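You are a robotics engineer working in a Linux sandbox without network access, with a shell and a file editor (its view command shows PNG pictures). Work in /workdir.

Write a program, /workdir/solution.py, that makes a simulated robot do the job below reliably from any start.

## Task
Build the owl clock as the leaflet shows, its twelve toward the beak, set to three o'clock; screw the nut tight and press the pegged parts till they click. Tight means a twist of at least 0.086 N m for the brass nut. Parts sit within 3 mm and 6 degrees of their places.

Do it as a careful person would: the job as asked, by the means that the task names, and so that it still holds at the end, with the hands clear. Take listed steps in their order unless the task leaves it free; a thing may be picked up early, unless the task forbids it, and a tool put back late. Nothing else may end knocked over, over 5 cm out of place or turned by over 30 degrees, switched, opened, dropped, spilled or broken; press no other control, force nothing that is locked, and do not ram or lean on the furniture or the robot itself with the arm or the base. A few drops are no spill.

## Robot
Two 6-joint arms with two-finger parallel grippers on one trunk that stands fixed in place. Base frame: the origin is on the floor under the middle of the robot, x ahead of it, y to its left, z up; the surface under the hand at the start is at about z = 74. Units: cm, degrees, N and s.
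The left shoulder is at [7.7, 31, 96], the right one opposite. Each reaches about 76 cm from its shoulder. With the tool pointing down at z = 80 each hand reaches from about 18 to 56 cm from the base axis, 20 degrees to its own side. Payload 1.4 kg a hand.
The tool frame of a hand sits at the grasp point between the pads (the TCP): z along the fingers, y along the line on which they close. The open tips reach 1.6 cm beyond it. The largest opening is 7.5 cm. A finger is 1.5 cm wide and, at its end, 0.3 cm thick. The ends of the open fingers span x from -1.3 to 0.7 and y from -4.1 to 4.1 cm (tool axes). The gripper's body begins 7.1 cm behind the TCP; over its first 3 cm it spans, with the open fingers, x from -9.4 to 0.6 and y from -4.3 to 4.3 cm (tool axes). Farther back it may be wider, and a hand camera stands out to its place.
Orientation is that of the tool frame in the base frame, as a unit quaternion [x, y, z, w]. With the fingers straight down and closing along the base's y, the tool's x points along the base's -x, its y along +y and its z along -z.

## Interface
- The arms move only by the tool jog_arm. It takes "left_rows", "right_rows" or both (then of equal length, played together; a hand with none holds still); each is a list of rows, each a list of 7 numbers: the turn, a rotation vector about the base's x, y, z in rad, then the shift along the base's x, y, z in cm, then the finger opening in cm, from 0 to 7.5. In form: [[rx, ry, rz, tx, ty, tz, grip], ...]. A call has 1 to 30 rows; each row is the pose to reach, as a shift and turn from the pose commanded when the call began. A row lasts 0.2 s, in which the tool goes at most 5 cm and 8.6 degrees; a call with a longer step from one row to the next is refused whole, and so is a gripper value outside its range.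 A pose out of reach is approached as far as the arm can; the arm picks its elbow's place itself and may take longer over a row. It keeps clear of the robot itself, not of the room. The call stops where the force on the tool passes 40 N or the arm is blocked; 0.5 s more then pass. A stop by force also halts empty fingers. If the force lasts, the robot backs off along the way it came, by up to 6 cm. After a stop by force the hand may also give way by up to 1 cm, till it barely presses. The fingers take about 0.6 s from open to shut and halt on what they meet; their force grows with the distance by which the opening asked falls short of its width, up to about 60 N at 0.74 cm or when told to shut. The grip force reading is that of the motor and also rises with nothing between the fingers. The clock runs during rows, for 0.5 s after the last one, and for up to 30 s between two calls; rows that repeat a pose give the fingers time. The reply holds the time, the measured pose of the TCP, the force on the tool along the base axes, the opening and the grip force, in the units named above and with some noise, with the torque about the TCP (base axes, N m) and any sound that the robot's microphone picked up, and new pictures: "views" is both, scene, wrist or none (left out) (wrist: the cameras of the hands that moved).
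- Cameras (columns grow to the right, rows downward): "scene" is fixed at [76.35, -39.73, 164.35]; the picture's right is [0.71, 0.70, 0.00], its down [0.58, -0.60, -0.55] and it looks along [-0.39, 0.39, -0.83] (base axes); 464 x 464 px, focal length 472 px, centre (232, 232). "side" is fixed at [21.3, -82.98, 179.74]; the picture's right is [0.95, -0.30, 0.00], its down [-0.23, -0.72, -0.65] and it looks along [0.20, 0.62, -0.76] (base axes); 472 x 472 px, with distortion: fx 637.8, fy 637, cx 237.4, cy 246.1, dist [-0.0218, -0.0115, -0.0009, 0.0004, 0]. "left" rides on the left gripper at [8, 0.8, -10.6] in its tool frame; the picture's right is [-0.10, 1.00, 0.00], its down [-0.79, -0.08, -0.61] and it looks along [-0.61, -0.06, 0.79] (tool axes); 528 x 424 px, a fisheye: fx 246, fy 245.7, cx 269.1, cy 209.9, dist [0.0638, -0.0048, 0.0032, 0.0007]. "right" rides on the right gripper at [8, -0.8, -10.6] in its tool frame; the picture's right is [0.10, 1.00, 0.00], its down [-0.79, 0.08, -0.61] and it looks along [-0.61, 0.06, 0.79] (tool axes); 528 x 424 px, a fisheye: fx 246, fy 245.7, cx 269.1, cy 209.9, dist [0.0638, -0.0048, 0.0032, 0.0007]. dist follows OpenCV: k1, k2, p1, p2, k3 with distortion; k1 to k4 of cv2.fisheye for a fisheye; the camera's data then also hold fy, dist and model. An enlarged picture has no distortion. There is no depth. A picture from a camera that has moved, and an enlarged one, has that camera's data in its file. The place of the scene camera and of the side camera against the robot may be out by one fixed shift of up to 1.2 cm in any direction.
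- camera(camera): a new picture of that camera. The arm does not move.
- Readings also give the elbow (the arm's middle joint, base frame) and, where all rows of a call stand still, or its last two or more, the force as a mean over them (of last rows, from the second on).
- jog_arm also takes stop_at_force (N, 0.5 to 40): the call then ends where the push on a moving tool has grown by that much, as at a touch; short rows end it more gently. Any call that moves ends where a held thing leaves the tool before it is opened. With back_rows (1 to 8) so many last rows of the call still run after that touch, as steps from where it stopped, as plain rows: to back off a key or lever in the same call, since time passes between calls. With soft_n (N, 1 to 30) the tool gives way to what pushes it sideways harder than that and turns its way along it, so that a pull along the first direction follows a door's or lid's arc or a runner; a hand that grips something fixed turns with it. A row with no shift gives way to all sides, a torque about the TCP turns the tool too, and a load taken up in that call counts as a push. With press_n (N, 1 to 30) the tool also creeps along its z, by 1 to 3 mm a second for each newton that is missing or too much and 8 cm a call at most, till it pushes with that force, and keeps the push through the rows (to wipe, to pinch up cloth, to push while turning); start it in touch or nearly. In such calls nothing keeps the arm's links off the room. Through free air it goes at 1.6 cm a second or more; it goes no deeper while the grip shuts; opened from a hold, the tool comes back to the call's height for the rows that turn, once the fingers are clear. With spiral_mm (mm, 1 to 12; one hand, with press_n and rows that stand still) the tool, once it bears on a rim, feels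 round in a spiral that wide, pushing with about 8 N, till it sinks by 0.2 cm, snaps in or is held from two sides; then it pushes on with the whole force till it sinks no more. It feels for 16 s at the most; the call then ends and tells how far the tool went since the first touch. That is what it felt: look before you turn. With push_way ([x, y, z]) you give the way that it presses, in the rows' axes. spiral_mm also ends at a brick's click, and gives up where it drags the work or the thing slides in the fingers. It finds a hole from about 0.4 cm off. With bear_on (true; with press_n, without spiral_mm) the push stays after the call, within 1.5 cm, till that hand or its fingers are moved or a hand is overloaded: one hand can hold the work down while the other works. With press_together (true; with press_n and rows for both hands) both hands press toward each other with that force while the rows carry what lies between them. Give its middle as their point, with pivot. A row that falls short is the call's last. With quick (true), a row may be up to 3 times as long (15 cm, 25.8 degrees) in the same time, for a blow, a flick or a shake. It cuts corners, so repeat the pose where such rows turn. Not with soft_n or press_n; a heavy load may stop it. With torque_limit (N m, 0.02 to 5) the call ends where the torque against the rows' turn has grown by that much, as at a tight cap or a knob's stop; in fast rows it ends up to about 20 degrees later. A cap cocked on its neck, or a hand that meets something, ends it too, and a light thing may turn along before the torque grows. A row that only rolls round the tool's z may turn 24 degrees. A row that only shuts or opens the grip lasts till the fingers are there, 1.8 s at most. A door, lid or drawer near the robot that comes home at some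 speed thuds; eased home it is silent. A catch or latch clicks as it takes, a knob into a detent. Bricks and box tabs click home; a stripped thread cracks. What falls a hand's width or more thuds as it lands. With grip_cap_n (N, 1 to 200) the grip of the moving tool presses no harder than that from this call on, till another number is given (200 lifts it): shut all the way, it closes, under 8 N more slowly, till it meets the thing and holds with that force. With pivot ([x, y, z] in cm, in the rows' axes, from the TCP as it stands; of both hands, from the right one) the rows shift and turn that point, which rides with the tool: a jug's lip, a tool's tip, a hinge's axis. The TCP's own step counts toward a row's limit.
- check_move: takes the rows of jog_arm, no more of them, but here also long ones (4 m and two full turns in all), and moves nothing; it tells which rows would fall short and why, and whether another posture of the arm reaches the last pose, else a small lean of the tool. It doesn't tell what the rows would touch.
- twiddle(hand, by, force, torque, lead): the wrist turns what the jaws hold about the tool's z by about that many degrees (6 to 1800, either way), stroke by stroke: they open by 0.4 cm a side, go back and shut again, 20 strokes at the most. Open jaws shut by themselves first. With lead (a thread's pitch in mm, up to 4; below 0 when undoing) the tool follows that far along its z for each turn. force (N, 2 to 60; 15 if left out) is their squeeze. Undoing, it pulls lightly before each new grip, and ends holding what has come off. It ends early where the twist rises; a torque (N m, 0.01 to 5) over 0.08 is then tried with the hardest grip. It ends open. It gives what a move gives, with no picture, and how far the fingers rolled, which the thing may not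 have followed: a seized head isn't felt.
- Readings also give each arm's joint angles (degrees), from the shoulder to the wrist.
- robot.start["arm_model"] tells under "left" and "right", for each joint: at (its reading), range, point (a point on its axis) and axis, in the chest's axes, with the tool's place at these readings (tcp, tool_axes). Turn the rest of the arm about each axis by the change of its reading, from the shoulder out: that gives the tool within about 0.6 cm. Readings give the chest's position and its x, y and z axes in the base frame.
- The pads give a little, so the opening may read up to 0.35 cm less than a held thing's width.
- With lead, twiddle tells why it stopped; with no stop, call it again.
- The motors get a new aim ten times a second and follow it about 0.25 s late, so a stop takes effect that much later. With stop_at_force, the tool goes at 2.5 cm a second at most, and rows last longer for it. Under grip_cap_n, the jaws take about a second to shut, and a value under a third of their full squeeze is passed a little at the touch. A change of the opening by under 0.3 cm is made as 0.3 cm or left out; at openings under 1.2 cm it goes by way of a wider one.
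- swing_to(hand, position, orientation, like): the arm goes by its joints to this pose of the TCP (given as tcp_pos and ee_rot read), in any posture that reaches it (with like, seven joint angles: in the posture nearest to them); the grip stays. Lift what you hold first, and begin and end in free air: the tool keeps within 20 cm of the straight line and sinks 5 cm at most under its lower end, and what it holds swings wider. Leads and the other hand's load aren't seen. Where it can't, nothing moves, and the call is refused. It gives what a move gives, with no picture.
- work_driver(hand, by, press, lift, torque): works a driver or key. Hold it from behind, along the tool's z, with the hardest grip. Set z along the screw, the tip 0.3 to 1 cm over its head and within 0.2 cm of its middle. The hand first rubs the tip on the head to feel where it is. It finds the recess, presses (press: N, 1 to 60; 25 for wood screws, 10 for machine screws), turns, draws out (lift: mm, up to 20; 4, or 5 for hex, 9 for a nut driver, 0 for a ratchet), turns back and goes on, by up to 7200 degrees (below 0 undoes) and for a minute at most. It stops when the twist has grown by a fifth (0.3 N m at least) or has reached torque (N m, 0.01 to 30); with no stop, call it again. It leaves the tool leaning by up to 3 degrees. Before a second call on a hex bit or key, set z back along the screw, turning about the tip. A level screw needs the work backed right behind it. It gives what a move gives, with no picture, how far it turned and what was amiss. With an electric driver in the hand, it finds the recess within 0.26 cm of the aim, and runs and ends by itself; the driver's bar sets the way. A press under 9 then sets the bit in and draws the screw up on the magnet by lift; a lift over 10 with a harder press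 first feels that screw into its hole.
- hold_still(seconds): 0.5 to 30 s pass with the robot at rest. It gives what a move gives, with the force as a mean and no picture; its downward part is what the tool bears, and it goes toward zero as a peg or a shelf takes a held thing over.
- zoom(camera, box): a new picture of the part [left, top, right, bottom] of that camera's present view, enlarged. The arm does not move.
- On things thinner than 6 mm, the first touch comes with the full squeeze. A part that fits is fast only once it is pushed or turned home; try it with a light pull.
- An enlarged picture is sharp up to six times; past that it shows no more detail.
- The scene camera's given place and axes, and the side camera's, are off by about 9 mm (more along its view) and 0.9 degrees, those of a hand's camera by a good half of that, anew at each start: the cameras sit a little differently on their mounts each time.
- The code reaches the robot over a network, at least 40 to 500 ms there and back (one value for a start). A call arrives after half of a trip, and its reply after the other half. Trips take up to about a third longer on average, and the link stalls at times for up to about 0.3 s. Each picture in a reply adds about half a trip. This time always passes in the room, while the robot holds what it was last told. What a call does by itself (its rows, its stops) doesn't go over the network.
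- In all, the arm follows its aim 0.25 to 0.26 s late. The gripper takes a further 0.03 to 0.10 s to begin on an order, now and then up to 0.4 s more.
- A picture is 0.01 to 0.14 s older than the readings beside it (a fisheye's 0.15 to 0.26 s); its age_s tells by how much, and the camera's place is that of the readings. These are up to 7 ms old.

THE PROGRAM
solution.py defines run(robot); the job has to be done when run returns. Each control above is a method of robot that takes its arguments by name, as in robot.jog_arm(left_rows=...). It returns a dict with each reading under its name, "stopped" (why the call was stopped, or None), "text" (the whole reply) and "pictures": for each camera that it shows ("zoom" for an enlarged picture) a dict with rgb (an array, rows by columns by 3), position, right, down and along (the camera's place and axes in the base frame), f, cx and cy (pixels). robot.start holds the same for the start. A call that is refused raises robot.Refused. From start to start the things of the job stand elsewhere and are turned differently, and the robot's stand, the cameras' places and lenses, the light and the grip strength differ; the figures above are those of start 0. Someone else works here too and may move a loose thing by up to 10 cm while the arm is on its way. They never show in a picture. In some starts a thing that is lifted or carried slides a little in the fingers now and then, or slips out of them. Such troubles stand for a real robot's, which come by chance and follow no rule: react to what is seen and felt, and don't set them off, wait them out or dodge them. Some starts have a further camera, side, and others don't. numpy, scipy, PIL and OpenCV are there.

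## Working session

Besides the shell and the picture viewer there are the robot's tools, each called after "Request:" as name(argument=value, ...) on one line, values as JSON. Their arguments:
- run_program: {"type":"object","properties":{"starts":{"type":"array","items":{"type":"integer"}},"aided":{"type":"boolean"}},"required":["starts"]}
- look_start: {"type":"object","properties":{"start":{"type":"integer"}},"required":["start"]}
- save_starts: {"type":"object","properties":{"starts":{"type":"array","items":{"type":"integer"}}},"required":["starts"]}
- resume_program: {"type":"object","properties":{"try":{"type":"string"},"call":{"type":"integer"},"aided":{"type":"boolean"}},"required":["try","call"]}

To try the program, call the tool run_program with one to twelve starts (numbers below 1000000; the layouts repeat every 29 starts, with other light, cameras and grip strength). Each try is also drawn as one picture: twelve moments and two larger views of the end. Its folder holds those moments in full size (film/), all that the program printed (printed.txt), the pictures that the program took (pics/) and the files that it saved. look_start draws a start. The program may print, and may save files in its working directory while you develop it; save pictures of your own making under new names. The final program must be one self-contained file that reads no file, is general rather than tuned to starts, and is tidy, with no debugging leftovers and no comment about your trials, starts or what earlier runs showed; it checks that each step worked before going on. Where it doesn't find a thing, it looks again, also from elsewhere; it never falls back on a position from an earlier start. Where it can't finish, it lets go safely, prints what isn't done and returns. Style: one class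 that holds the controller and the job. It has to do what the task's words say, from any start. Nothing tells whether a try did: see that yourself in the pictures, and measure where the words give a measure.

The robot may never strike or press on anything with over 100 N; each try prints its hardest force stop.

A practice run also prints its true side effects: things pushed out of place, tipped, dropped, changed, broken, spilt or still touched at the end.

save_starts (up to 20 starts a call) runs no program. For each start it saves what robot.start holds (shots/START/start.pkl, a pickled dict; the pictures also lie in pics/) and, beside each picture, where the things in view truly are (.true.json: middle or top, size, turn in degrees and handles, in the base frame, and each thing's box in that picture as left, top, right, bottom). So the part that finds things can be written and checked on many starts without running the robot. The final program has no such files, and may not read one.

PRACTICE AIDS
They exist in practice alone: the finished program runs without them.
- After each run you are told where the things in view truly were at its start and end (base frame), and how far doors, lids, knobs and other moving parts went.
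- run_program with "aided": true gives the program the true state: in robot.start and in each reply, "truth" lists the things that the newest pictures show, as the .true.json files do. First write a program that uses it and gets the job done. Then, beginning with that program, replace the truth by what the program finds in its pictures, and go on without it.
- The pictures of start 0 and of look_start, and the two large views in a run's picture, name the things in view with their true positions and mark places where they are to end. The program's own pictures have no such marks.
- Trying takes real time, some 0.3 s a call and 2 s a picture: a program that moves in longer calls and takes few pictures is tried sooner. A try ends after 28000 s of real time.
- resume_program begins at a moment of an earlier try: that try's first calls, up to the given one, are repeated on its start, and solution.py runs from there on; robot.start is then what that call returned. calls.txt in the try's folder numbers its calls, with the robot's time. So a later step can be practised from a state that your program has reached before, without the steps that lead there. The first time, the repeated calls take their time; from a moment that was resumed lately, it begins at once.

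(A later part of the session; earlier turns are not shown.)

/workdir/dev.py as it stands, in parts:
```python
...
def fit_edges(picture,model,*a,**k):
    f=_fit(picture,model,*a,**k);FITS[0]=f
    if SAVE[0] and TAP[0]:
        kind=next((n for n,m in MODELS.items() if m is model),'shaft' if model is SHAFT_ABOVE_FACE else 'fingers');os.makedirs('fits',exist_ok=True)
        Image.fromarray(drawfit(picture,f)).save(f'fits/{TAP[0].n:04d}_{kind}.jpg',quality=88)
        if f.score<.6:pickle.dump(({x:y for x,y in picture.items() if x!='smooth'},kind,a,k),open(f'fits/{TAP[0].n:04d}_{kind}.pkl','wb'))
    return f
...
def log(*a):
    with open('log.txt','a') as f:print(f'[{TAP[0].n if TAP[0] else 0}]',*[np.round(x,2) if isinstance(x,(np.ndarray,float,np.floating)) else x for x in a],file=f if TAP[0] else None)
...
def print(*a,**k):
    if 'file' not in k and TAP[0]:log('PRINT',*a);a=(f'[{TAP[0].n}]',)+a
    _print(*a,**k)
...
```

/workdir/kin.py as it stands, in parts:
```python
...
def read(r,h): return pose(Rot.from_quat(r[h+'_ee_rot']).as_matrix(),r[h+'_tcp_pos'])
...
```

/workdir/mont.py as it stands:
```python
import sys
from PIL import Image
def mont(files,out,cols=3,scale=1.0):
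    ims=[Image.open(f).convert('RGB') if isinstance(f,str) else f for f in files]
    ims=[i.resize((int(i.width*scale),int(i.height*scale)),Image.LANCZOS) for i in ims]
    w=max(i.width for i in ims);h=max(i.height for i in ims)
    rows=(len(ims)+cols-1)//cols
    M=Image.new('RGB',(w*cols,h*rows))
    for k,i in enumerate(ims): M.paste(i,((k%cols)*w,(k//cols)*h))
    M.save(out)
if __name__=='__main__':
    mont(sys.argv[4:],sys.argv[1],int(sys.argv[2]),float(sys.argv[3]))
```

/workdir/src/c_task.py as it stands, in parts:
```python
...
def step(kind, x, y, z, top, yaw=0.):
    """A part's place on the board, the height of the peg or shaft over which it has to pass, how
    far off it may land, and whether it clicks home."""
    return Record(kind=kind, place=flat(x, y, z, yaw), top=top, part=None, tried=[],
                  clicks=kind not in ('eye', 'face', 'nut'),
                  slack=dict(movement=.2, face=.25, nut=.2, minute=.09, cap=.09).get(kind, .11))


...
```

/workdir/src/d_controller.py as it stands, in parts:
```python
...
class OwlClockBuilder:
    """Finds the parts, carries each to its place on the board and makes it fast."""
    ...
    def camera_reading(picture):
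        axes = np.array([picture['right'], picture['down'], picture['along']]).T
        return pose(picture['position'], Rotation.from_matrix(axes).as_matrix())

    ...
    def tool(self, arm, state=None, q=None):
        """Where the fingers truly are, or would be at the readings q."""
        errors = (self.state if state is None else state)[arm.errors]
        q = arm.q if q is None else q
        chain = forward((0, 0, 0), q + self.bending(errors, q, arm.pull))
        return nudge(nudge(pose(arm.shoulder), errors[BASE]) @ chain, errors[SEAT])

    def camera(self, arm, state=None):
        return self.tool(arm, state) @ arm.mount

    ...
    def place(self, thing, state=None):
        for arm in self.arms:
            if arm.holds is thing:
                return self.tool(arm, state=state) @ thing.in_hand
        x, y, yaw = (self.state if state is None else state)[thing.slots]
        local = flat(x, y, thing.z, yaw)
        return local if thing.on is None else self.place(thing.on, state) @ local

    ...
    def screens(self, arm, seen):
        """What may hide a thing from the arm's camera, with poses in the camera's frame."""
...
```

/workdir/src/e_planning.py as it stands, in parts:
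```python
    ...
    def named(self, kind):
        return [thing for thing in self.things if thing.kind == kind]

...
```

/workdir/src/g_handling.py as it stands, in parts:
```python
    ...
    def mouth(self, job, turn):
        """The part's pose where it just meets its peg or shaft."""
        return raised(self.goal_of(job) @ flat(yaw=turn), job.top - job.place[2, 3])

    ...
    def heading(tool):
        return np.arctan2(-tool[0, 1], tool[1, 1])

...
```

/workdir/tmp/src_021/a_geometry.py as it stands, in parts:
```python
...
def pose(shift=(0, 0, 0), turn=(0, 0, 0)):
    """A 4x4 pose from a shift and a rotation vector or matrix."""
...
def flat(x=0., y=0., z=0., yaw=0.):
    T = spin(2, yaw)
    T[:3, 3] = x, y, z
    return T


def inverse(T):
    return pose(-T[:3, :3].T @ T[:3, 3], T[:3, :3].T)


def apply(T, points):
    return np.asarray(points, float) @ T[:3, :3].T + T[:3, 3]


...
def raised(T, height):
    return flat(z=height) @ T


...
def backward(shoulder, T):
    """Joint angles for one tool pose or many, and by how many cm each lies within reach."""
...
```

Request:
run_program(starts=[1,2,3,6], aided=true)

```text
start 1: the program ran to its end; ended at 1731 s after 933 calls; force stops 0; side effects: none; picture: runs/025_start1/film.png
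truly, at the start (base frame, cm): owl board middle [53.4, 12.1, 75.4], turned -84.0 degrees; clock face middle [53.0, 42.1, 74.7], turned -84.0 degrees; eye disc middle [66.6, -9.4, 74.4], turned 117.0 degrees; eye disc middle [49.1, -7.2, 74.4], turned -80.0 degrees; clock movement middle [41.2, 49.8, 76.6], turned 17.0 degrees; brass nut middle [38.2, 37.0, 74.4], turned -80.0 degrees; hour hand middle [50.1, 56.3, 74.4], turned 164.0 degrees; minute hand middle [70.0, 33.4, 74.4], turned 103.0 degrees; centre cap middle [30.7, 43.0, 74.5], turned 28.0 degrees; owl wing middle [39.3, -15.0, 74.4], turned 170.0 degrees; owl pupil middle [47.8, -17.6, 74.7], turned 21.0 degrees; owl foot middle [48.8, -35.2, 74.5], turned 152.0 degrees; owl wing middle [37.3, -31.6, 74.4], turned -86.0 degrees; owl pupil middle [32.3, -17.6, 74.7], turned 38.0 degrees; owl foot middle [57.3, -6.5, 74.5], turned -89.0 degrees; owl beak middle [54.4, -28.7, 74.6], turned 134.0 degrees
truly, at the end (base frame, cm): owl board middle [52.8, 12.3, 75.4], turned -85.0 degrees; clock face middle [48.9, 11.8, 77.5], turned -84.0 degrees; eye disc middle [60.0, 16.6, 75.7], turned 152.0 degrees; eye disc middle [60.6, 9.4, 75.7], turned -111.0 degrees; clock movement middle [49.5, 12.0, 77.8], turned -85.0 degrees; brass nut middle [48.8, 11.9, 77.6], turned -96.0 degrees; hour hand middle [49.0, 10.6, 78.5], turned -83.0 degrees; minute hand middle [50.9, 12.1, 79.4], turned -84.0 degrees; centre cap middle [48.8, 11.9, 80.4], turned 109.0 degrees; owl wing middle [47.9, 20.7, 75.7], turned -85.0 degrees; owl pupil middle [59.9, 16.6, 76.8], turned 58.0 degrees; owl foot middle [40.7, 7.7, 75.7], turned -85.0 degrees; owl wing middle [49.5, 3.1, 75.7], turned -85.0 degrees; owl pupil middle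 [60.6, 9.4, 76.8], turned 132.0 degrees; owl foot middle [40.1, 14.5, 75.7], turned -84.0 degrees; owl beak middle [56.6, 12.6, 75.8], turned -85.0 degrees
[762] Trying again: the nut has left the fingers.
[833] Trying again: the fingers have missed the minute.
[842] Trying again: the fingers have missed the minute.
[931] The owl clock is built.
[933] END {'wing': [[1.2, 0.0], [1.2, 0.0]], 'foot': [[1.2, 0.0], [1.2, 1.0]], 'beak': [[1.2, 0.0]], 'eye': [[1.2, -123.0], [1.2, -26.0]], 'pupil': [[2.1, 143.0], [2.1, -143.0]], 'movement': [[1.2, 0.0]], 'face': [[2.8, 1.0]], 'nut': [[3.2, -11.0]], 'hour': [[4.1, -88.0]], 'minute': [[5.0, 1.0]], 'cap': [[5.8, -166.0]]}

start 2: the program ran to its end; ended at 1873 s after 1038 calls; force stops 0; side effects: none; picture: runs/025_start2/film.png
truly, at the start (base frame, cm): owl board middle [44.6, 10.7, 75.4], turned -90.0 degrees; clock face middle [46.5, 35.2, 74.7], turned -169.0 degrees; eye disc middle [53.2, -16.5, 74.4], turned 174.0 degrees; eye disc middle [46.2, -40.2, 74.4], turned -65.0 degrees; clock movement middle [33.9, 38.2, 76.6], turned 6.0 degrees; brass nut middle [54.5, 57.1, 74.4], turned 178.0 degrees; hour hand middle [24.6, 33.9, 74.4], turned 145.0 degrees; minute hand middle [34.4, 50.6, 74.4], turned 57.0 degrees; centre cap middle [64.2, 32.6, 74.5], turned -149.0 degrees; owl wing middle [31.7, -9.6, 74.4], turned 10.0 degrees; owl pupil middle [39.1, -10.3, 74.7], turned 116.0 degrees; owl foot middle [25.6, -7.4, 74.5], turned -96.0 degrees; owl wing middle [45.0, -19.6, 74.4], turned 26.0 degrees; owl pupil middle [29.7, -18.5, 74.7], turned 135.0 degrees; owl foot middle [46.5, -30.8, 74.5], turned -92.0 degrees; owl beak middle [36.1, -23.9, 74.6], turned 16.0 degrees
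truly, at the end (base frame, cm): owl board middle [44.2, 10.8, 75.4], turned -90.0 degrees; clock face middle [40.3, 10.7, 77.5], turned -90.0 degrees; eye disc middle [51.8, 7.1, 75.7], turned -140.0 degrees; eye disc middle [51.8, 14.3, 75.7], turned -160.0 degrees; clock movement middle [41.0, 10.8, 77.8], turned -90.0 degrees; brass nut middle [40.3, 10.8, 77.7], turned 56.0 degrees; hour hand middle [24.6, 33.9, 74.4], turned 145.0 degrees; minute hand middle [34.4, 50.6, 74.4], turned 57.0 degrees; centre cap middle [64.2, 32.6, 74.5], turned -149.0 degrees; owl wing middle [40.1, 2.0, 75.7], turned -90.0 degrees; owl pupil middle [51.7, 7.1, 76.8], turned 132.0 degrees; owl foot middle [31.8, 7.4, 75.7], turned -90.0 degrees; owl wing middle [40.2, 19.6, 75.7], turned -91.0 degrees; owl pupil middle [51.8, 14.3, 76.8], turned 105.0 degrees; owl foot middle [31.8, 14.2, 75.7], turned -91.0 degrees; owl beak middle [48.0, 10.8, 75.8], turned -90.0 degrees
[154] Trying again: the wing has gone from under the hand.
[530] Trying again: the eye does not find its peg.
[1035] Giving up: the nut does not get tight. Not done: nut, hour, minute, cap.
[1038] END {'wing': [[1.2, 0.0], [1.2, -1.0]], 'foot': [[1.2, 0.0], [1.2, -1.0]], 'beak': [[1.2, 0.0]], 'eye': [[1.2, -50.0], [1.2, -70.0]], 'pupil': [[2.1, -138.0], [2.1, -165.0]], 'movement': [[1.2, 0.0]], 'face': [[2.8, 0.0]], 'nut': [[3.3, 146.0]], 'hour': [], 'minute': [], 'cap': []}

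start 3: the program ran to its end; ended at 1144 s after 621 calls; force stops 0; side effects: none; picture: runs/025_start3/film.png
truly, at the start (base frame, cm): owl board middle [46.1, 14.0, 75.4], turned -93.0 degrees; clock face middle [55.1, 37.3, 74.7], turned -147.0 degrees; eye disc middle [38.5, -3.3, 74.4], turned 13.0 degrees; eye disc middle [47.4, -25.0, 74.4], turned 5.0 degrees; clock movement middle [30.4, 33.2, 76.6], turned 173.0 degrees; brass nut middle [43.5, 59.1, 74.4], turned 165.0 degrees; hour hand middle [30.2, 44.3, 74.4], turned -51.0 degrees; minute hand middle [40.3, 51.2, 74.4], turned -22.0 degrees; centre cap middle [35.7, 56.0, 74.5], turned -58.0 degrees; owl wing middle [53.7, -5.2, 74.4], turned -52.0 degrees; owl pupil middle [27.5, -3.7, 74.7], turned -138.0 degrees; owl foot middle [41.8, -18.2, 74.5], turned 15.0 degrees; owl wing middle [60.2, -27.9, 74.4], turned 49.0 degrees; owl pupil middle [34.9, -22.6, 74.7], turned 70.0 degrees; owl foot middle [47.7, -34.5, 74.5], turned -110.0 degrees; owl beak middle [27.8, 1.7, 74.6], turned -6.0 degrees
truly, at the end (base frame, cm): owl board middle [46.1, 14.0, 75.4], turned -93.0 degrees; clock face middle [55.1, 37.3, 74.7], turned -147.0 degrees; eye disc middle [53.3, 10.0, 75.7], turned 100.0 degrees; eye disc middle [53.7, 17.2, 75.7], turned -139.0 degrees; clock movement middle [46.1, 13.2, 78.3], turned 179.0 degrees; brass nut middle [43.5, 59.1, 74.4], turned 165.0 degrees; hour hand middle [30.2, 44.3, 74.4], turned -51.0 degrees; minute hand middle [40.3, 51.2, 74.4], turned -22.0 degrees; centre cap middle [35.7, 56.0, 74.5], turned -58.0 degrees; owl wing middle [41.5, 5.5, 75.7], turned -93.0 degrees; owl pupil middle [53.4, 10.0, 76.8], turned 98.0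 degrees; owl foot middle [33.9, 18.1, 75.7], turned -93.0 degrees; owl wing middle [42.5, 23.0, 75.7], turned -93.0 degrees; owl pupil middle [53.8, 17.2, 76.8], turned 112.0 degrees; owl foot middle [33.5, 11.3, 75.7], turned -93.0 degrees; owl beak middle [49.9, 13.8, 75.8], turned -93.0 degrees
[79] Trying again: the wing is not where it was.
[513] Trying again: the movement does not find its peg.
[578] Trying again: the movement has left the fingers.
[619] Giving up: no movement is to be seen. Not done: movement, face, nut, hour, minute, cap.
[621] END {'wing': [[1.2, 0.0], [1.2, 0.0]], 'foot': [[1.2, 0.0], [1.2, 0.0]], 'beak': [[1.2, 0.0]], 'eye': [[1.2, -167.0], [1.2, -46.0]], 'pupil': [[2.1, -169.0], [2.1, -155.0]], 'movement': [[1.2, -88.0]], 'face': [], 'nut': [], 'hour': [], 'minute': [], 'cap': []}

start 6: the program ran to its end; ended at 1855 s after 1028 calls; force stops 0; side effects: none; picture: runs/025_start6/film.png
truly, at the start (base frame, cm): owl board middle [46.5, 8.4, 75.4], turned -84.0 degrees; clock face middle [54.6, 34.9, 74.7], turned -174.0 degrees; eye disc middle [37.2, -33.6, 74.4], turned -153.0 degrees; eye disc middle [50.5, -21.1, 74.4], turned 118.0 degrees; clock movement middle [41.1, 34.2, 76.6], turned 90.0 degrees; brass nut middle [36.2, 45.1, 74.4], turned -20.0 degrees; hour hand middle [49.1, 62.1, 74.4], turned 155.0 degrees; minute hand middle [39.7, 27.2, 74.4], turned -138.0 degrees; centre cap middle [54.2, 44.2, 74.5], turned -47.0 degrees; owl wing middle [49.8, -12.6, 74.4], turned -97.0 degrees; owl pupil middle [52.3, -31.1, 74.7], turned -90.0 degrees; owl foot middle [59.9, -11.8, 74.5], turned 91.0 degrees; owl wing middle [66.2, -23.2, 74.4], turned -180.0 degrees; owl pupil middle [65.2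, -4.9, 74.7], turned -17.0 degrees; owl foot middle [36.6, -22.6, 74.5], turned -71.0 degrees; owl beak middle [38.2, -8.5, 74.6], turned 28.0 degrees
truly, at the end (base frame, cm): owl board middle [45.9, 8.5, 75.4], turned -85.0 degrees; clock face middle [42.0, 8.1, 77.5], turned -85.0 degrees; eye disc middle [53.1, 12.7, 75.7], turned 61.0 degrees; eye disc middle [53.7, 5.6, 75.7], turned 153.0 degrees; clock movement middle [42.7, 8.2, 77.8], turned -85.0 degrees; brass nut middle [42.0, 8.1, 77.6], turned -28.0 degrees; hour hand middle [42.0, 6.8, 78.5], turned -89.0 degrees; minute hand middle [39.7, 27.2, 74.4], turned -138.0 degrees; centre cap middle [54.2, 44.2, 74.5], turned -47.0 degrees; owl wing middle [42.6, -0.6, 75.7], turned -85.0 degrees; owl pupil middle [53.7, 5.6, 76.8], turned -66.0 degrees; owl foot middle [33.2, 10.8, 75.7], turned -85.0 degrees; owl wing middle [41.1, 16.9, 75.7], turned -84.0 degrees; owl pupil middle [53.1, 12.7, 76.8], turned 172.0 degrees; owl foot middle [33.8, 4.0, 75.7], turned -85.0 degrees; owl beak middle [49.7, 8.8, 75.8], turned -84.0 degrees
[115] Trying again: the wing has not followed the fingertips.
[126] Trying again: the wing has not followed the fingertips.
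[258] Trying again: the beak is not where it was.
[812] Trying again: the nut has left the fingers.
[898] Trying again: the hour is not where it was.
[930] Trying again: the hour is not where it was.
[949] Trying again: the hour is not where it was.
[968] Trying again: the hour is not where it was.
[973] Trying again: the hour is not where it was.
[978] Trying again: the hour is not where it was.
[983] Trying again: the hour is not where it was.
[988] Trying again: the hour is not where it was.
[993] Trying again: the hour is not where it was.
[1011] Trying again: the hour is not where it was.
[1016] Trying again: the hour is not where it was.
[1021] Trying again: the hour is not where it was.
[1026] Trying again: the hour is not where it was.
[1026] Giving up: the hour cannot be put in its place. Not done: hour, minute, cap.
[1028] END {'wing': [[1.2, 0.0], [1.2, 1.0]], 'foot': [[1.2, 0.0], [1.2, 0.0]], 'beak': [[1.2, 1.0]], 'eye': [[1.2, 146.0], [1.2, -122.0]], 'pupil': [[2.1, 19.0], [2.1, -103.0]], 'movement': [[1.2, 0.0]], 'face': [[2.8, 0.0]], 'nut': [[3.2, 57.0]], 'hour': [[4.1, -94.0]], 'minute': [], 'cap': []}
```

```bash
cd /workdir; for s in 1 2 3 6; do grep "SURVEY" runs/025_start$s/log.txt; done; grep -v "CHECKPOINT\|blob\|push\|plan\|slid" runs/025_start1/log.txt | sed -n '1,400p' | cut -c1-170 | awk 'NR>3' | grep "dip\|heard\|surprise\|SLID\|PRINT\|sought\|stopped" | cut -c1-120 | head -70
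```

```text
[77] SURVEY board:1.1/0 pupil:1.1/0 wing:1.1/-0 wing:1.0/-0 pupil:0.9/0 foot:1.0/-0 eye:0.9/0 beak:0.9/1 foot:1.2/-0 eye:1.2/0 cap:1.0/0 nut:0.9/0 movement:0.8/1 hour:0.8/1 face:0.8/1 minute:1.0/0
[96] SURVEY board:0.7/0 pupil:0.5/0 foot:0.7/-0 beak:0.5/-1 wing:0.6/0 pupil:0.6/0 wing:0.6/-0 foot:0.5/-0 eye:0.5/0 eye:0.7/0 movement:0.8/-1 minute:0.9/-0 face:0.7/-1 nut:0.8/0 cap:0.8/0 hour:0.8/-1
[76] SURVEY board:0.5/0 pupil:0.7/0 pupil:0.6/0 foot:0.6/-1 beak:0.5/-1 eye:0.6/0 eye:0.7/0 foot:0.8/-1 wing:0.7/-0 wing:0.9/-0 hour:0.5/0 movement:0.5/-91 cap:0.6/0 minute:0.7/-1 nut:0.7/0 face:0.8/-1
[77] SURVEY board:0.6/-0 foot:0.7/-0 eye:0.7/0 beak:0.6/0 eye:0.8/0 wing:0.7/-0 pupil:0.8/0 foot:0.6/0 wing:0.7/-1 pupil:0.6/0 nut:0.5/0 movement:0.5/-0 minute:0.4/-0 cap:0.6/0 hour:0.7/-0 face:0.7/-1
[94]   surprise board 38.54 [ 0.22  0.14  0.02  0.04  0.13 -0.19]
[104] dip wing 0 8 [-0.11  0.06] 0.49 0.49
[108]     jog_arm None | heard: snap
[154] dip wing 0 0 [-0. -0.] 0.76 0.76
[158]     jog_arm None | heard: snap
[186] dip foot 0 3 [ 0.04 -0.03] 0.03 0.08
[195] dip foot 1 4 [0.03 0.03] 0.03 0.06
[203] dip foot 2 3 [-0.09  0.05] 0.05 0.1
[213] dip foot 3 5 [-0.02  0.03] 0.02 0.07
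[225] dip foot 4 7 [-0.01 -0.06] 0.08 0.11
[231] dip foot 5 2 [0.1  0.08] 0.73 0.73
[237]     jog_arm None | heard: snap
[285] dip foot 0 0 [0.03 0.04] 0.67 0.67
[290]     jog_arm None | heard: snap
[328]   surprise board 58.9 [-0.27 -0.37 -0.38 -0.56  0.25  0.18]
[328]   surprise board 44.73 [-0.27 -0.37 -0.38 -0.56  0.25  0.18]
[328]   board sought None [-0.13 -0.52  0.    0.    0.    0.28]
[328]   surprise board 44.46 [-0.27 -0.37 -0.38 -0.56  0.24  0.18]
[328]   surprise board 44.15 [-0.27 -0.37 -0.38 -0.56  0.24  0.18]
[333]   surprise board 57.79 [-0.29 -0.47 -0.38 -0.68  0.34 -0.14]
[333]   surprise board 47.46 [-0.29 -0.47 -0.38 -0.68  0.34 -0.14]
[333]   board sought None [-0.09 -0.49  0.    0.    0.    0.06]
[333]   surprise board 46.91 [-0.29 -0.47 -0.38 -0.68  0.33 -0.14]
[333]   surprise board 46.37 [-0.29 -0.47 -0.38 -0.68  0.33 -0.14]
[345] dip beak 0 2 [0.04 0.01] 0.8 0.8
[350]     jog_arm None | heard: snap
[375] dip eye 0 3 [-0.03 -0.02] 0.07 0.18
[379] dip eye 1 0 [0.05 0.04] 0.86 0.86
[430] dip eye 0 6 [ 0.05 -0.05] 0.15 1.32
[456] dip pupil 0 2 [ 0.01 -0.02] 0.6 0.6
[459]     jog_arm None | heard: snap
[507] dip pupil 0 4 [ 0.07 -0.01] 0.1 0.18
[514] dip pupil 1 2 [-0.03 -0.01] 0.12 0.19
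[519] dip pupil 2 1 [-0.07  0.11] 0.65 0.65
[523]     jog_arm None | heard: snap
[545] dip movement 0 1 [-0.02  0.02] 0.48 0.48
[571]     jog_arm None | heard: snap
[595] dip face 0 0 [-0.1  -0.06] 0.88 0.88
[619]   surprise board 35.8 [ 0.19 -0.07  0.01  0.06 -0.03 -0.3 ]
[624] dip nut 0 3 [-0.02  0.08] 0.85 0.85
[749]     jog_arm stopped in row 11 (left hand): the torque grew by the amount asked; the commanded pose is now the meas
[762]     jog_arm stopped in row 11 (left hand): the held thing left the tool; the commanded pose is now the measured on
[762] PRINT Trying again: the nut has left the fingers.
[769]   surprise board 116.88 [-0.27 -0.44 -0.01 -0.02 -0.03 -0.61]
[773]     jog_arm stopped in row 9 (left hand): the torque grew by the amount asked; the commanded pose is now the measu
[802] dip hour 0 7 [0.07 0.04] 0.06 0.09
[811] dip hour 1 5 [-0.06  0.  ] 0.85 0.85
[816]     jog_arm None | heard: snap
[833] PRINT Trying again: the fingers have missed the minute.
[842] PRINT Trying again: the fingers have missed the minute.
[880] dip minute 0 1 [-0.   -0.03] 0.45 0.45
[885]     jog_arm None | heard: snap
[909] dip cap 0 2 [0.   0.05] -0.02 0.04
[916] dip cap 1 2 [-0.08 -0.06] 0.03 0.08
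[921] dip cap 2 1 [ 0.07 -0.04] 0.47 0.47
[926]     jog_arm None | heard: snap
[931] PRINT The owl clock is built.
[933] PRINT END {'wing': [[1.2, 0.0], [1.2, 0.0]], 'foot': [[1.2, 0.0], [1.2, 1.0]], 'beak': [[1.2, 0.0]], 'eye': [[1.2,
```

```bash
cd /workdir && cat > lg.py <<'E'
import sys,re
d,a,b=sys.argv[1],int(sys.argv[2]),int(sys.argv[3]);pat=sys.argv[4] if len(sys.argv)>4 else '.'
for l in open(f'runs/{d}/log.txt'):
    m=re.match(r'\[(\d+)\]',l)
    if m and a<=int(m[1])<=b and re.search(pat,l):print(re.sub(r'; the commanded pose.*','',re.sub(r' +',' ',l.strip())).replace('[ ','[')[:190])
E
python lg.py 025_start1 720 862; echo; python lg.py 025_start2 690 1040 'turned|PRINT|stopped|dip|slid|surp' | head -50
```

```text
[720] seat nut 0.9 [-0.01 0.04 0.01 -0.32 -0.23 -0. ] 0.15 [([-0.01, 0.03, 3.3, 137.0], 0)]
[722] retake 3.35 [0.03 0.09 0.1 -0.23 -0.12 -0.09] [([-0.01, 0.03, 2.8, 0.0], 0)]
[725] turned 0.15 -219.67 False 0.08 [([-0.01, 0.03, 3.3, -84.0], 0)]
[732] seat nut 0.89 [-0. 0.03 0.02 -0.26 -0.11 0. ] 0.09 [([-0.01, 0.03, 3.3, -84.0], 0)]
[734] retake 3.29 [0.08 -0.13 -0.06 0.15 0.12 0.08] [([-0.01, 0.03, 2.8, 0.0], 0)]
[738] turned 0.09 -219.22 False 0.13 [([-0.01, 0.03, 3.2, 57.0], 0)]
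[745] seat nut 0.86 [0. 0.03 0. -0.25 -0.05 -0. ] 0.03 [([-0.01, 0.03, 3.2, 57.0], 0)]
[747] retake 3.23 [-0.04 0.08 0.15 -0.23 -0.04 0.05] [([-0.01, 0.03, 2.8, 0.0], 0)]
[749] jog_arm stopped in row 11 (left hand): the torque grew by the amount asked
[749] turned 0.03 -31.41 True -0.04 [([-0.01, 0.03, 3.2, 39.0], 0)]
[757] seat nut 0.86 [-0.02 -0.02 -0. 0.35 -0.03 -0. ] 0.03 [([-0.01, 0.03, 3.2, 38.0], 0)]
[759] retake 3.23 [0.12 0.06 0.01 0.05 0.01 0.15] [([-0.01, 0.03, 2.8, 0.0], 0)]
[762] jog_arm stopped in row 11 (left hand): the held thing left the tool
[762] PRINT Trying again: the nut has left the fingers.
[769] surprise board 116.88 [-0.27 -0.44 -0.01 -0.02 -0.03 -0.61]
[770] seat nut 0.85 [0. 0.01 0.07 -0.05 0.06 -0. ] -0.04 [([0.05, -0.07, 3.2, -11.0], 0)]
[771] retake 3.2 [0.05 -0.06 -0. 0.17 -0.03 0.11] [([0.15, -0.08, 2.8, 1.0], 0)]
[773] jog_arm stopped in row 9 (left hand): the torque grew by the amount asked
[773] turned 0.0 -22.04 True -0.09 [([0.05, -0.07, 3.2, -11.0], 0)]
[776] DONE 11 nut [([0.05, -0.07, 3.2, -11.0], 0)]
[776] CHECKPOINT step11
[776] plan hour left 0.0 2.69 [50.75 56.15 73.5 ] False
[783] gripped at [-0.05 -0.07 0.06 -0.11 0.08 -0.13] gap 1.48 1.57
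[786] lifted [0.06 0.08 0.05 0.14 -0.02 -4.39] [0.05 0.07 0.06 -1.03 0.63 -4.88] 0.67
[802] dip hour 0 7 [0.07 0.04] 0.06 0.09
[811] dip hour 1 5 [-0.06 0. ] 0.85 0.85
[812] slid [0.05 -0.19 -0.09]
[814] push 5 [-0.6 0.1 8.7] 79.71
[815] push 9 [-1.2 0.9 12.4] 79.58
[816] jog_arm None | heard: snap
[816] push 13 [-3.4 1.8 16.3] 79.47
[821] seat hour 0.44 [0. 0.01 0.03 0.43 -0.02 0.89] 0.02 [([-0.02, -0.03, 4.1, -88.0], 0)]
[824] seat hour 0.61 [-0.01 0. 0.06 0.38 -0.27 0.73] 0.02 [([-0.02, -0.03, 4.1, -88.0], 0)]
[824] DONE 12 hour [([-0.02, -0.03, 4.1, -88.0], 0)]
[824] CHECKPOINT step12
[824] plan minute left 45.0 5.94 [71.25 33.89 102.66] [54. 38. 180.]
[832] gripped at [-0.32 0.03 -0.2 -0.08 -0.43 0.04] gap 0.0 1.57
[833] PRINT Trying again: the fingers have missed the minute.
[833] plan minute left 45.0 5.98 [71.23 33.9 102.59] [54. 34. 20.]
[841] gripped at [-0.71 0.04 -0.29 -0. -0.72 -0.25] gap 0.0 1.57
[842] PRINT Trying again: the fingers have missed the minute.
[842] plan minute left 45.0 6.62 [70.8 33.93 102.24] [54. 38. -160.]
[850] gripped at [0.48 -0.06 -0.08 0.23 0.97 -0.26] gap 1.44 1.57
[853] lifted [0.08 0.28 0.17 -0.45 0.13 -3.09] [0.08 0.27 0.16 0.5 0.5 -2.9 ] 0.87
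[860] plan minute left 8.0 0.09 [53.77 37.97 -155.41] False

[693] dip pupil 6 1 [-0.13 -0.04] 0.07 0.12
[701] dip pupil 7 3 [-0.09 0.19] 0.13 0.18
[710] dip pupil 8 4 [0.1 -0.01] 0.11 0.16
[717] dip pupil 9 2 [-0.28 -0.05] 0.14 0.18
[724] dip pupil 10 2 [0.27 -0.13] 0.09 0.14
[732] dip pupil 11 4 [-0.13 0.09] 0.58 0.58
[760] dip movement 0 0 [0.08 -0.08] 0.51 0.51
[789] dip face 0 1 [-0. -0.] 0.75 0.75
[790] slid [-0.07 0.06 -0.12]
[834] dip nut 0 1 [0.07 0.01] 0.86 0.86
[835] slid [0.05 -0.08 -0.97]
[836] slid [0.06 -0.04 -0.94]
[838] turned 0.6 -198.28 False 0.08 [([0.0, -0.05, 3.7, -4.0], 0)]
[848] jog_arm stopped in row 5 (left hand): the torque grew by the amount asked
[848] turned 0.56 -10.66 True -0.1 [([0.0, -0.05, 3.7, -17.0], 0)]
[862] turned 0.56 -219.25 False 0.11 [([0.0, -0.05, 3.7, 124.0], 0)]
[872] jog_arm stopped in row 5 (left hand): the torque grew by the amount asked
[872] turned 0.51 -14.34 True -0.08 [([0.0, -0.05, 3.7, 110.0], 0)]
[883] jog_arm stopped in row 5 (left hand): the torque grew by the amount asked
[883] turned 0.51 -12.09 True -0.08 [([0.0, 0.05, 3.7, 99.0], 0)]
[895] turned 0.51 -219.4 False 0.07 [([0.0, 0.05, 3.6, -120.0], 0)]
[906] jog_arm stopped in row 5 (left hand): the torque grew by the amount asked
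[906] turned 0.45 -17.1 True -0.09 [([0.07, -0.05, 3.6, -136.0], 0)]
[917] jog_arm stopped in row 4 (left hand): the torque grew by the amount asked
[917] turned 0.45 -6.93 True -0.07 [([0.07, 0.05, 3.6, -142.0], 0)]
[928] jog_arm stopped in row 5 (left hand): the torque grew by the amount asked
[928] turned 0.45 -10.95 True -0.08 [([0.07, 0.05, 3.6, -153.0], 0)]
[939] jog_arm stopped in row 5 (left hand): the torque grew by the amount asked
[939] turned 0.45 -13.68 True -0.05 [([0.07, 0.05, 3.6, -164.0], 0)]
[951] jog_arm stopped in row 5 (left hand): the torque grew by the amount asked
[951] turned 0.45 -13.71 True -0.12 [([0.07, 0.05, 3.6, -176.0], 0)]
[962] jog_arm stopped in row 5 (left hand): the torque grew by the amount asked
[962] turned 0.44 -13.33 True -0.1 [([0.07, 0.05, 3.6, 172.0], 0)]
[974] turned 0.44 -220.1 False 0.09 [([0.07, 0.05, 3.6, -46.0], 0)]
[985] turned 0.38 -219.55 False 0.09 [([0.07, 0.05, 3.5, 93.0], 0)]
[997] turned 0.33 -219.56 False 0.08 [([0.0, -0.05, 3.4, -126.0], 0)]
[1009] turned 0.26 -219.65 False 0.11 [([0.0, 0.05, 3.4, 15.0], 0)]
[1015] surprise board 35.68 [-0.03 -0.28 -0.01 0.02 -0.02 0.13]
[1019] jog_arm stopped in row 5 (left hand): the torque grew by the amount asked
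[1019] turned 0.21 -10.28 True -0.08 [([0.0, 0.05, 3.4, 4.0], 0)]
[1033] turned 0.21 -219.26 False 0.09 [([0.0, 0.05, 3.3, 146.0], 0)]
[1035] PRINT Giving up: the nut does not get tight. Not done: nut, hour, minute, cap.
[1038] PRINT END {'wing': [[1.2, 0.0], [1.2, -1.0]], 'foot': [[1.2, 0.0], [1.2, -1.0]], 'beak': [[1.2, 0.0]], 'eye': [[1.2, -50.0], [1.2, -70.0]], 'pupil': [[2.1, -138.0], [2.1, -165.0]], 'm
```

```bash
cd /workdir && cat > dips.py <<'E'
import sys,re,glob,numpy as np
rows={}
for d in sorted(sum((glob.glob(f'runs/{p}*') for p in sys.argv[1:]),[])):
    arm=lean=None;seq=[];L=open(d+'/log.txt').read().splitlines()
    for l in L:
        m=re.match(r'\[\d+\] plan (\w+) (\w+) ([\d.]+)',l)
        if m:arm,lean=m[2][0],m[3][:-2]
        m=re.match(r'\[(\d+)\] dip (\w+) (\d+) (\d+) \[\s*(\S+)\s+(\S+?)\s*\] (\S+) (\S+)',l)
        if m:
            if m[3]=='0':seq=[];rows.setdefault(m[2],[]).append((d[5:].replace('_start','/'),m[1],arm+lean,seq))
            seq.append((float(m[5]),float(m[6]),float(m[8])>.24,int(m[4])))
for k,v in rows.items():
    print(k,' | '.join(f"{d}@{c} {a} n{len(s)} "+(f"({s[-1][0]*10:.1f},{s[-1][1]*10:.1f})" if s[-1][2] else 'FAIL') for d,c,a,s in v))
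print('approaches per dip',np.mean([x[3]+1 for v in rows.values() for r in v for x in r[3]]).round(1))
E
python dips.py 025; python lg.py 025_start2 395 530 'dip|lifted|grip|plan|surp'; python lg.py 025_start2 630 735 'dip|lifted|grip|plan|surp'
```

```text
wing 025/1@104 r24 n1 (-1.1,0.6) | 025/1@154 l8 n1 (-0.0,-0.0) | 025/2@121 r8 n1 (-0.7,0.1) | 025/2@186 l0 n2 (-0.8,0.8) | 025/3@103 r16 n1 (-0.7,0.4) | 025/3@151 l8 n1 (-0.1,0.1) | 025/6@98 r8 n1 (-0.3,0.2) | 025/6@168 l16 n1 (-0.8,-0.1)
foot 025/1@186 r8 n6 (1.0,0.8) | 025/1@285 l8 n1 (0.3,0.4) | 025/2@221 l8 n8 (-1.9,-0.0) | 025/2@297 r16 n1 (-0.7,0.5) | 025/3@182 r8 n1 (0.7,-0.1) | 025/3@228 l8 n1 (0.1,-0.1) | 025/6@198 r8 n1 (-0.4,-0.0) | 025/6@244 r8 n1 (-0.6,-0.1)
beak 025/1@345 l16 n1 (0.4,0.1) | 025/2@355 l8 n1 (-0.6,0.4) | 025/3@258 l8 n2 (-0.3,0.1) | 025/6@303 l16 n2 (0.4,-0.0)
eye 025/1@375 l32 n2 (0.5,0.4) | 025/1@430 l24 n1 (0.5,-0.5) | 025/2@409 l0 n1 (-0.1,0.3) | 025/2@452 l8 n12 FAIL | 025/2@556 l8 n7 (-1.6,0.3) | 025/3@298 l0 n1 (-0.5,0.2) | 025/3@340 l8 n3 (-0.4,0.2) | 025/6@354 l16 n1 (0.2,0.1) | 025/6@397 l8 n10 (-1.5,-1.3)
pupil 025/1@456 l32 n1 (0.1,-0.2) | 025/1@507 l24 n3 (-0.7,1.1) | 025/2@619 l0 n1 (0.4,0.2) | 025/2@651 l16 n12 (-1.3,0.9) | 025/3@379 l0 n1 (-0.1,0.6) | 025/3@426 l8 n1 (-0.1,0.2) | 025/6@515 l16 n1 (0.9,0.2) | 025/6@563 l0 n5 (-1.4,-0.5)
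movement 025/1@545 l8 n1 (-0.2,0.2) | 025/2@760 l8 n1 (0.8,-0.8) | 025/3@455 l8 n12 FAIL | 025/3@540 l0 n8 FAIL | 025/6@617 l8 n4 (-0.5,-0.1)
face 025/1@595 l8 n1 (-1.0,-0.6) | 025/2@789 l8 n1 (-0.0,-0.0) | 025/6@659 l8 n1 (0.0,-0.6)
nut 025/1@624 l0 n1 (-0.2,0.8) | 025/2@834 l0 n1 (0.7,0.1) | 025/6@680 l0 n1 (-0.3,0.4)
hour 025/1@802 l0 n2 (-0.6,0.0) | 025/6@865 l0 n1 (0.0,0.5)
minute 025/1@880 l8 n1 (-0.0,-0.3)
cap 025/1@909 l0 n3 (0.7,-0.4)
approaches per dip 3.0
[395] lifted [-0.01 0.01 0.11 0.16 0.04 0.16] [-0.01 0.01 0.12 0.15 0.25 0.16] 0.78
[409] dip eye 0 6 [-0.01 0.03] 0.16 1.72
[413] plan eye right 0.0 3.61 [46.06 -39.65 -0. ] [32. -12. 0.]
[420] gripped at [-0.11 0.07 -0. -0.02 -0.26 -0.06] gap 5.02 5.2
[423] lifted [-0.15 -0.01 0.03 0.02 0.26 -0.13] [-0.14 -0.01 0.02 0. 0.29 -0.13] 0.88
[430] plan eye left 8.0 0.09 [32.45 -11.65 -0.07] False
[439] gripped at [-0.03 -0.16 -0.11 0.33 -0. 0.03] gap 5.08 5.2
[442] lifted [-0.07 -0.03 -0.06 0.44 0.26 -0.03] [-0.06 -0.03 -0.08 0.44 0.25 -0.03] 0.85
[452] dip eye 0 2 [-0.01 0.01] 0.07 0.11
[458] dip eye 1 1 [0.05 -0.04] 0.05 0.09
[466] dip eye 2 3 [-0.02 0.04] 0.03 0.08
[468] surprise board 30.75 [-0.08 -0.03 -0.18 -0.04 0.01 0.01]
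[473] dip eye 3 2 [-0.18 -0.09] -0.01 0.03
[480] dip eye 4 2 [0.2 -0.05] 0.03 0.06
[486] dip eye 5 1 [-0.08 0.07] 0.07 0.12
[496] dip eye 6 5 [0.11 0.12] 0.04 0.08
[505] dip eye 7 4 [0.07 -0.14] 0.11 0.14
[511] dip eye 8 1 [-0.17 -0. ] 0.05 0.07
[518] dip eye 9 2 [-0.08 -0.16] 0.07 0.11
[524] dip eye 10 1 [0.15 0.1 ] 0.11 0.16
[526] surprise board 32.09 [0.18 0.02 0.07 0.06 -0.07 -0.18]
[530] dip eye 11 1 [-0.13 0.2 ] 0.15 0.19
[637] gripped at [-0.38 0.07 -0.3 -0.17 -0.76 -0.32] gap 2.29 2.39
[640] lifted [-0.21 0.35 -0.4 0.63 0.57 -0.38] [-0.21 0.35 -0.39 0.09 0.48 -0.38] 0.91
[651] dip pupil 0 3 [-0. 0.03] 0.1 0.15
[661] dip pupil 1 5 [-0.03 -0.01] 0.11 0.15
[668] dip pupil 2 2 [0.15 -0.02] 0.06 0.12
[675] dip pupil 3 2 [-0.09 0.01] 0.13 0.18
[681] dip pupil 4 1 [0.01 -0.1 ] 0.12 0.17
[687] dip pupil 5 1 [0.11 0.11] 0.1 0.14
[693] dip pupil 6 1 [-0.13 -0.04] 0.07 0.12
[701] dip pupil 7 3 [-0.09 0.19] 0.13 0.18
[710] dip pupil 8 4 [0.1 -0.01] 0.11 0.16
[717] dip pupil 9 2 [-0.28 -0.05] 0.14 0.18
[724] dip pupil 10 2 [0.27 -0.13] 0.09 0.14
[732] dip pupil 11 4 [-0.13 0.09] 0.58 0.58
```

```bash
cd /workdir && awk -F'[][]' '$2>=443 && $2<=475' runs/025_start2/notes.txt | cut -c1-150 | sed 's/  */ /g'; ls runs/025_start2/fits | grep "^04[4-6]" | tr '\n' ' '; python mont.py tmp/m.png 4 1 $(ls runs/025_start2/fits/04{48,49,54,55}*.jpg | head -4) $(ls runs/025_start2/fits/06{45,46,47,48}*.jpg | head -4)
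```

```text
[445] look [0.63, None] [ 0.02 0.01 -0.02 0.07 -0.04 -0. ]
[446] approach [ 0.11 -0.01 0.08 0.06 0.12 -0.02] [-0.07 -0.04 -0.02]
[448] look [0.69, None] [ 0.01 0.01 -0.02 -0.03 -0.02 -0. ]
[449] approach [ 0.12 -0.64 1.31 -0.7 0.11 0.08] [-0.21 -0. -0. ]
[450] approach [ 0.02 0.31 -0.09 0.07 0.01 -0.02] [-0.06 0.01 -0.21]
[453] approach [ 0.02 -0.13 0.06 0.08 -0. -0.14] [-0.02 -0.01 0.08]
[455] look [0.7, None] [ 0.01 0.01 -0.01 -0.1 0.13 -0. ]
[456] approach [ 0.04 -0.02 0.26 -0.33 0.11 0.1 ] [ 0.01 -0.01 -0.09]
[459] approach [-0.06 -0.18 0.38 -0.11 0.02 -0.16] [-0.05 0.09 -0.01]
[461] look [0.71, None] [ 0.03 -0.01 0.02 -0.39 -0.59 -0. ]
[462] approach [ 0.08 -0.06 0.03 0.26 -0.04 0.13] [-0.13 -0.04 0.04]
[463] approach [ 0.1 0.33 -0.57 0.18 0.06 0.14] [ 0.1 -0.11 -0.02]
[464] approach [ 0. -0.01 0.19 -0.05 0.16 0.14] [-0.06 0.07 -0.06]
[467] approach [ 0. 0.08 -0.46 0.45 -0.06 -0.01] [ 0.03 -0.03 0.14]
[469] look [0.75, None] [ 0.02 0. -0.02 -0.38 0.69 -0. ]
[470] approach [-0.31 -0.11 0.38 -0.05 -0.19 -0.3 ] [-0.01 0.33 -0.05]
[471] approach [-0.02 0.24 -0.2 0.03 -0.09 0. ] [ 0.03 -0.01 -0.11]
[474] approach [ 0.03 0.08 0.07 -0.33 0.01 0.01] [ 0.07 -0.05 -0.09]
0440_eye.jpg 0442_eye.jpg 0444_board.jpg 0445_board.jpg 0445_eye.jpg 0447_board.jpg 0448_board.jpg 0448_eye.jpg 0454_board.jpg 0455_board.jpg 0455_board.pkl 0455_eye.jpg 0460_board.jpg 0461_board.jpg 0461_eye.jpg 0468_board.jpg 0469_board.jpg 0469_board.pkl 0469_eye.jpg ls: cannot access 'runs/025_start2/fits/0449*.jpg': No such file or directory
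ls: cannot access 'runs/025_start2/fits/0647*.jpg': No such file or directory
ls: cannot access 'runs/025_start2/fits/0648*.jpg': No such file or directory
```

View /workdir/tmp/m.png

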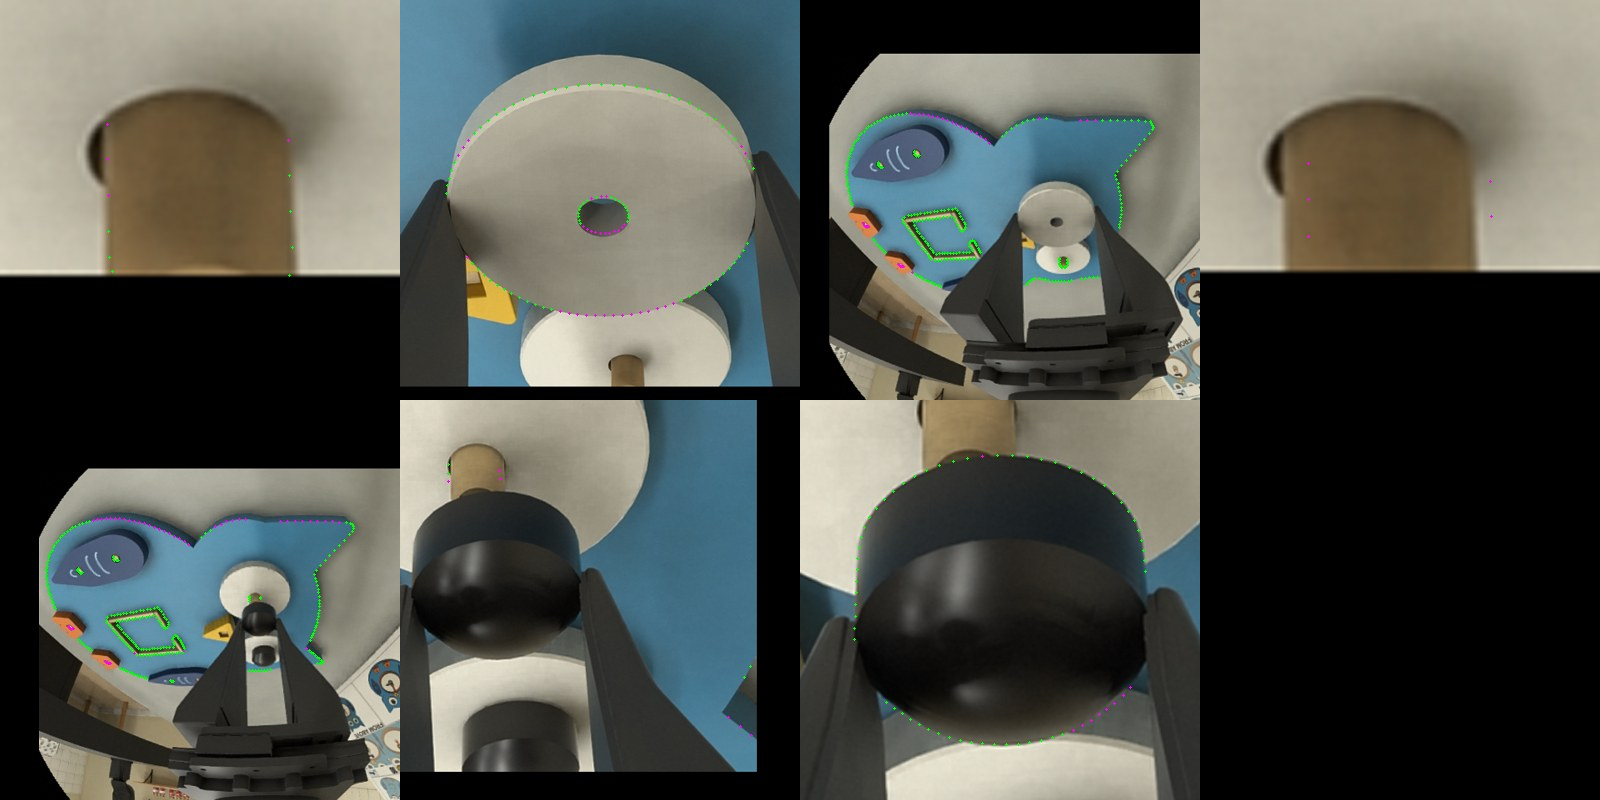

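```bash
cd /workdir && ls runs/025_start2/pics | sed -n '1,12p' | tr '\n' ' '; ls runs/025_start2/pics | wc -l; ls runs/025_start2/pics | grep -a "^44[4-8]" | tr '\n' ' '; cat runs/025_start2/pics/447_left.json 2>/dev/null | head -c 700; du -sh runs; df -h /workdir | tail -1
```

```text
000_left.json 000_left.png 000_right.json 000_right.png 000_scene.json 000_scene.png 000_side.json 000_side.png 007_right.json 007_right.png 010_zoom.json 010_zoom.png 682
444_zoom.json 444_zoom.png 446_left.json 446_left.png 447_zoom.json 447_zoom.png 1.8G	runs
/dev/vda        252G  3.2G   79G   4% /
```

```bash
cd /workdir && cat > hov.py <<'E'
"hover pictures of a run with the state needed to refit them"
from dev import *
import json
def load(d,i,name):
    f=f'runs/{d}/pics/{i:03d}_{name}';p=json.load(open(f+'.json'));p['rgb']=np.array(Image.open(f+'.png').convert('RGB'));p['smooth']=cv2.GaussianBlur(p['rgb'].astype('f4'),(0,0),.7);return p
def hovers(d):
    L=open(f'runs/{d}/log.txt').read().splitlines();looks=[int(l[1:l.index(']')]) for l in open(f'runs/{d}/notes.txt') if ' look ' in l];ck='survey';n=0;seq=[]
    for l in L:
        m=re.match(r'\[\d+\] plan (\w+) (\w+) ([\d.]+)',l)
        if m:hand=m[2]
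        m=re.match(r'\[\d+\] CHECKPOINT step(\d+)',l)
        if m:n=int(m[1])+1;ck=f'step{m[1]}'
        m=re.match(r'\[(\d+)\] dip (\w+) (\d+) (\d+) \[\s*(\S+)\s+(\S+?)\s*\] (\S+) (\S+)',l)
        if m and float(m[8])>.24:
            c=max(x for x in looks if x<int(m[1]))
            dd,start,_=pickle.load(open(f'runs/{d}/{ck}.pkl','rb'));j=OwlClockBuilder.__new__(OwlClockBuilder);vars(j).update(dd)
            for t in j.things:t.model=SHAFT_ABOVE_FACE if t.kind=='movement' and n>10 else MODELS[t.kind]
            arm=j.arms[hand=='right'];job=j.steps[n]
            try:w,z=load(d,c-2,hand),load(d,c-1,'zoom')
            except FileNotFoundError:continue
            arm.q=backward(arm.shoulder,j.camera_reading(w)@inverse(arm.given_mount))[0];arm.pull=WAYS*1.
            part=[p for p in j.named(job.kind) if not p.done][0];part.in_hand=part.taken=inverse(j.tool(arm))@raised(j.mouth(job,0),.5);arm.holds=part
            arm.gap=GRASPS[job.kind][0].width-.1
            yield Record(j=j,arm=arm,job=job,wide=w,zoom=z,call=c,tries=int(m[3])+1,hit=np.array([float(m[5]),float(m[6])]),run=d)
E
cat > t7.py <<'E'
from hov import *
import copy
B=MODELS['board']
def variant(lines,tint='blue'):
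    M=[copy.copy(b) for b in B]
    for b in M[:4]:b.lines=lines;b.tint=tint
    return M
TINTS['chroma']=lambda r,g,b:(b-r)/(r+b+20)*2
inner=[copy.copy(b) for b in B]
for b in inner[:4]:b.tint=None
V=dict(top=B,outl=variant('outline'),chroma=variant('outline','chroma'),inner=inner)
for d in sys.argv[1:]:
  for h in hovers(d):
    if h.job.top>6:continue
    j,arm=h.j,h.arm;g=inverse(j.camera(arm))@j.place(j.board);S=np.diag([.5,.5,.3,.015,.015,.03])**2;out=[];ref=None
    peg=[*h.job.place[:2,3],h.job.top];A=flat(yaw=-j.heading(j.tool(arm)))@j.camera(arm)
    for k,M in V.items():
        f=fit_edges(h.wide,M,g,S,j.screens(arm,j.board),ref and ref.pose);ref=ref or f
        out.append(f"{k} {f.score:.2f} "+str(((apply(A@f.pose,peg)-apply(A@ref.pose,peg))*10).round(1)))
    print(d[-1],h.job.kind,h.tries,h.hit*10,*out)
E
python t7.py 025_start2 025_start6 025_start1 2>&1 | sed 's/  */ /g; s/top \([0-9.]*\) \[[^]]*\]/top \1/'
```

```text
1 eye 1 [ 0.5 -0.5] top 0.58 outl 0.59 [ 0. 0. -0.] chroma 0.59 [ 0. 0. -0.] inner 0.59 [-0.5 -0.7 -2. ]
```

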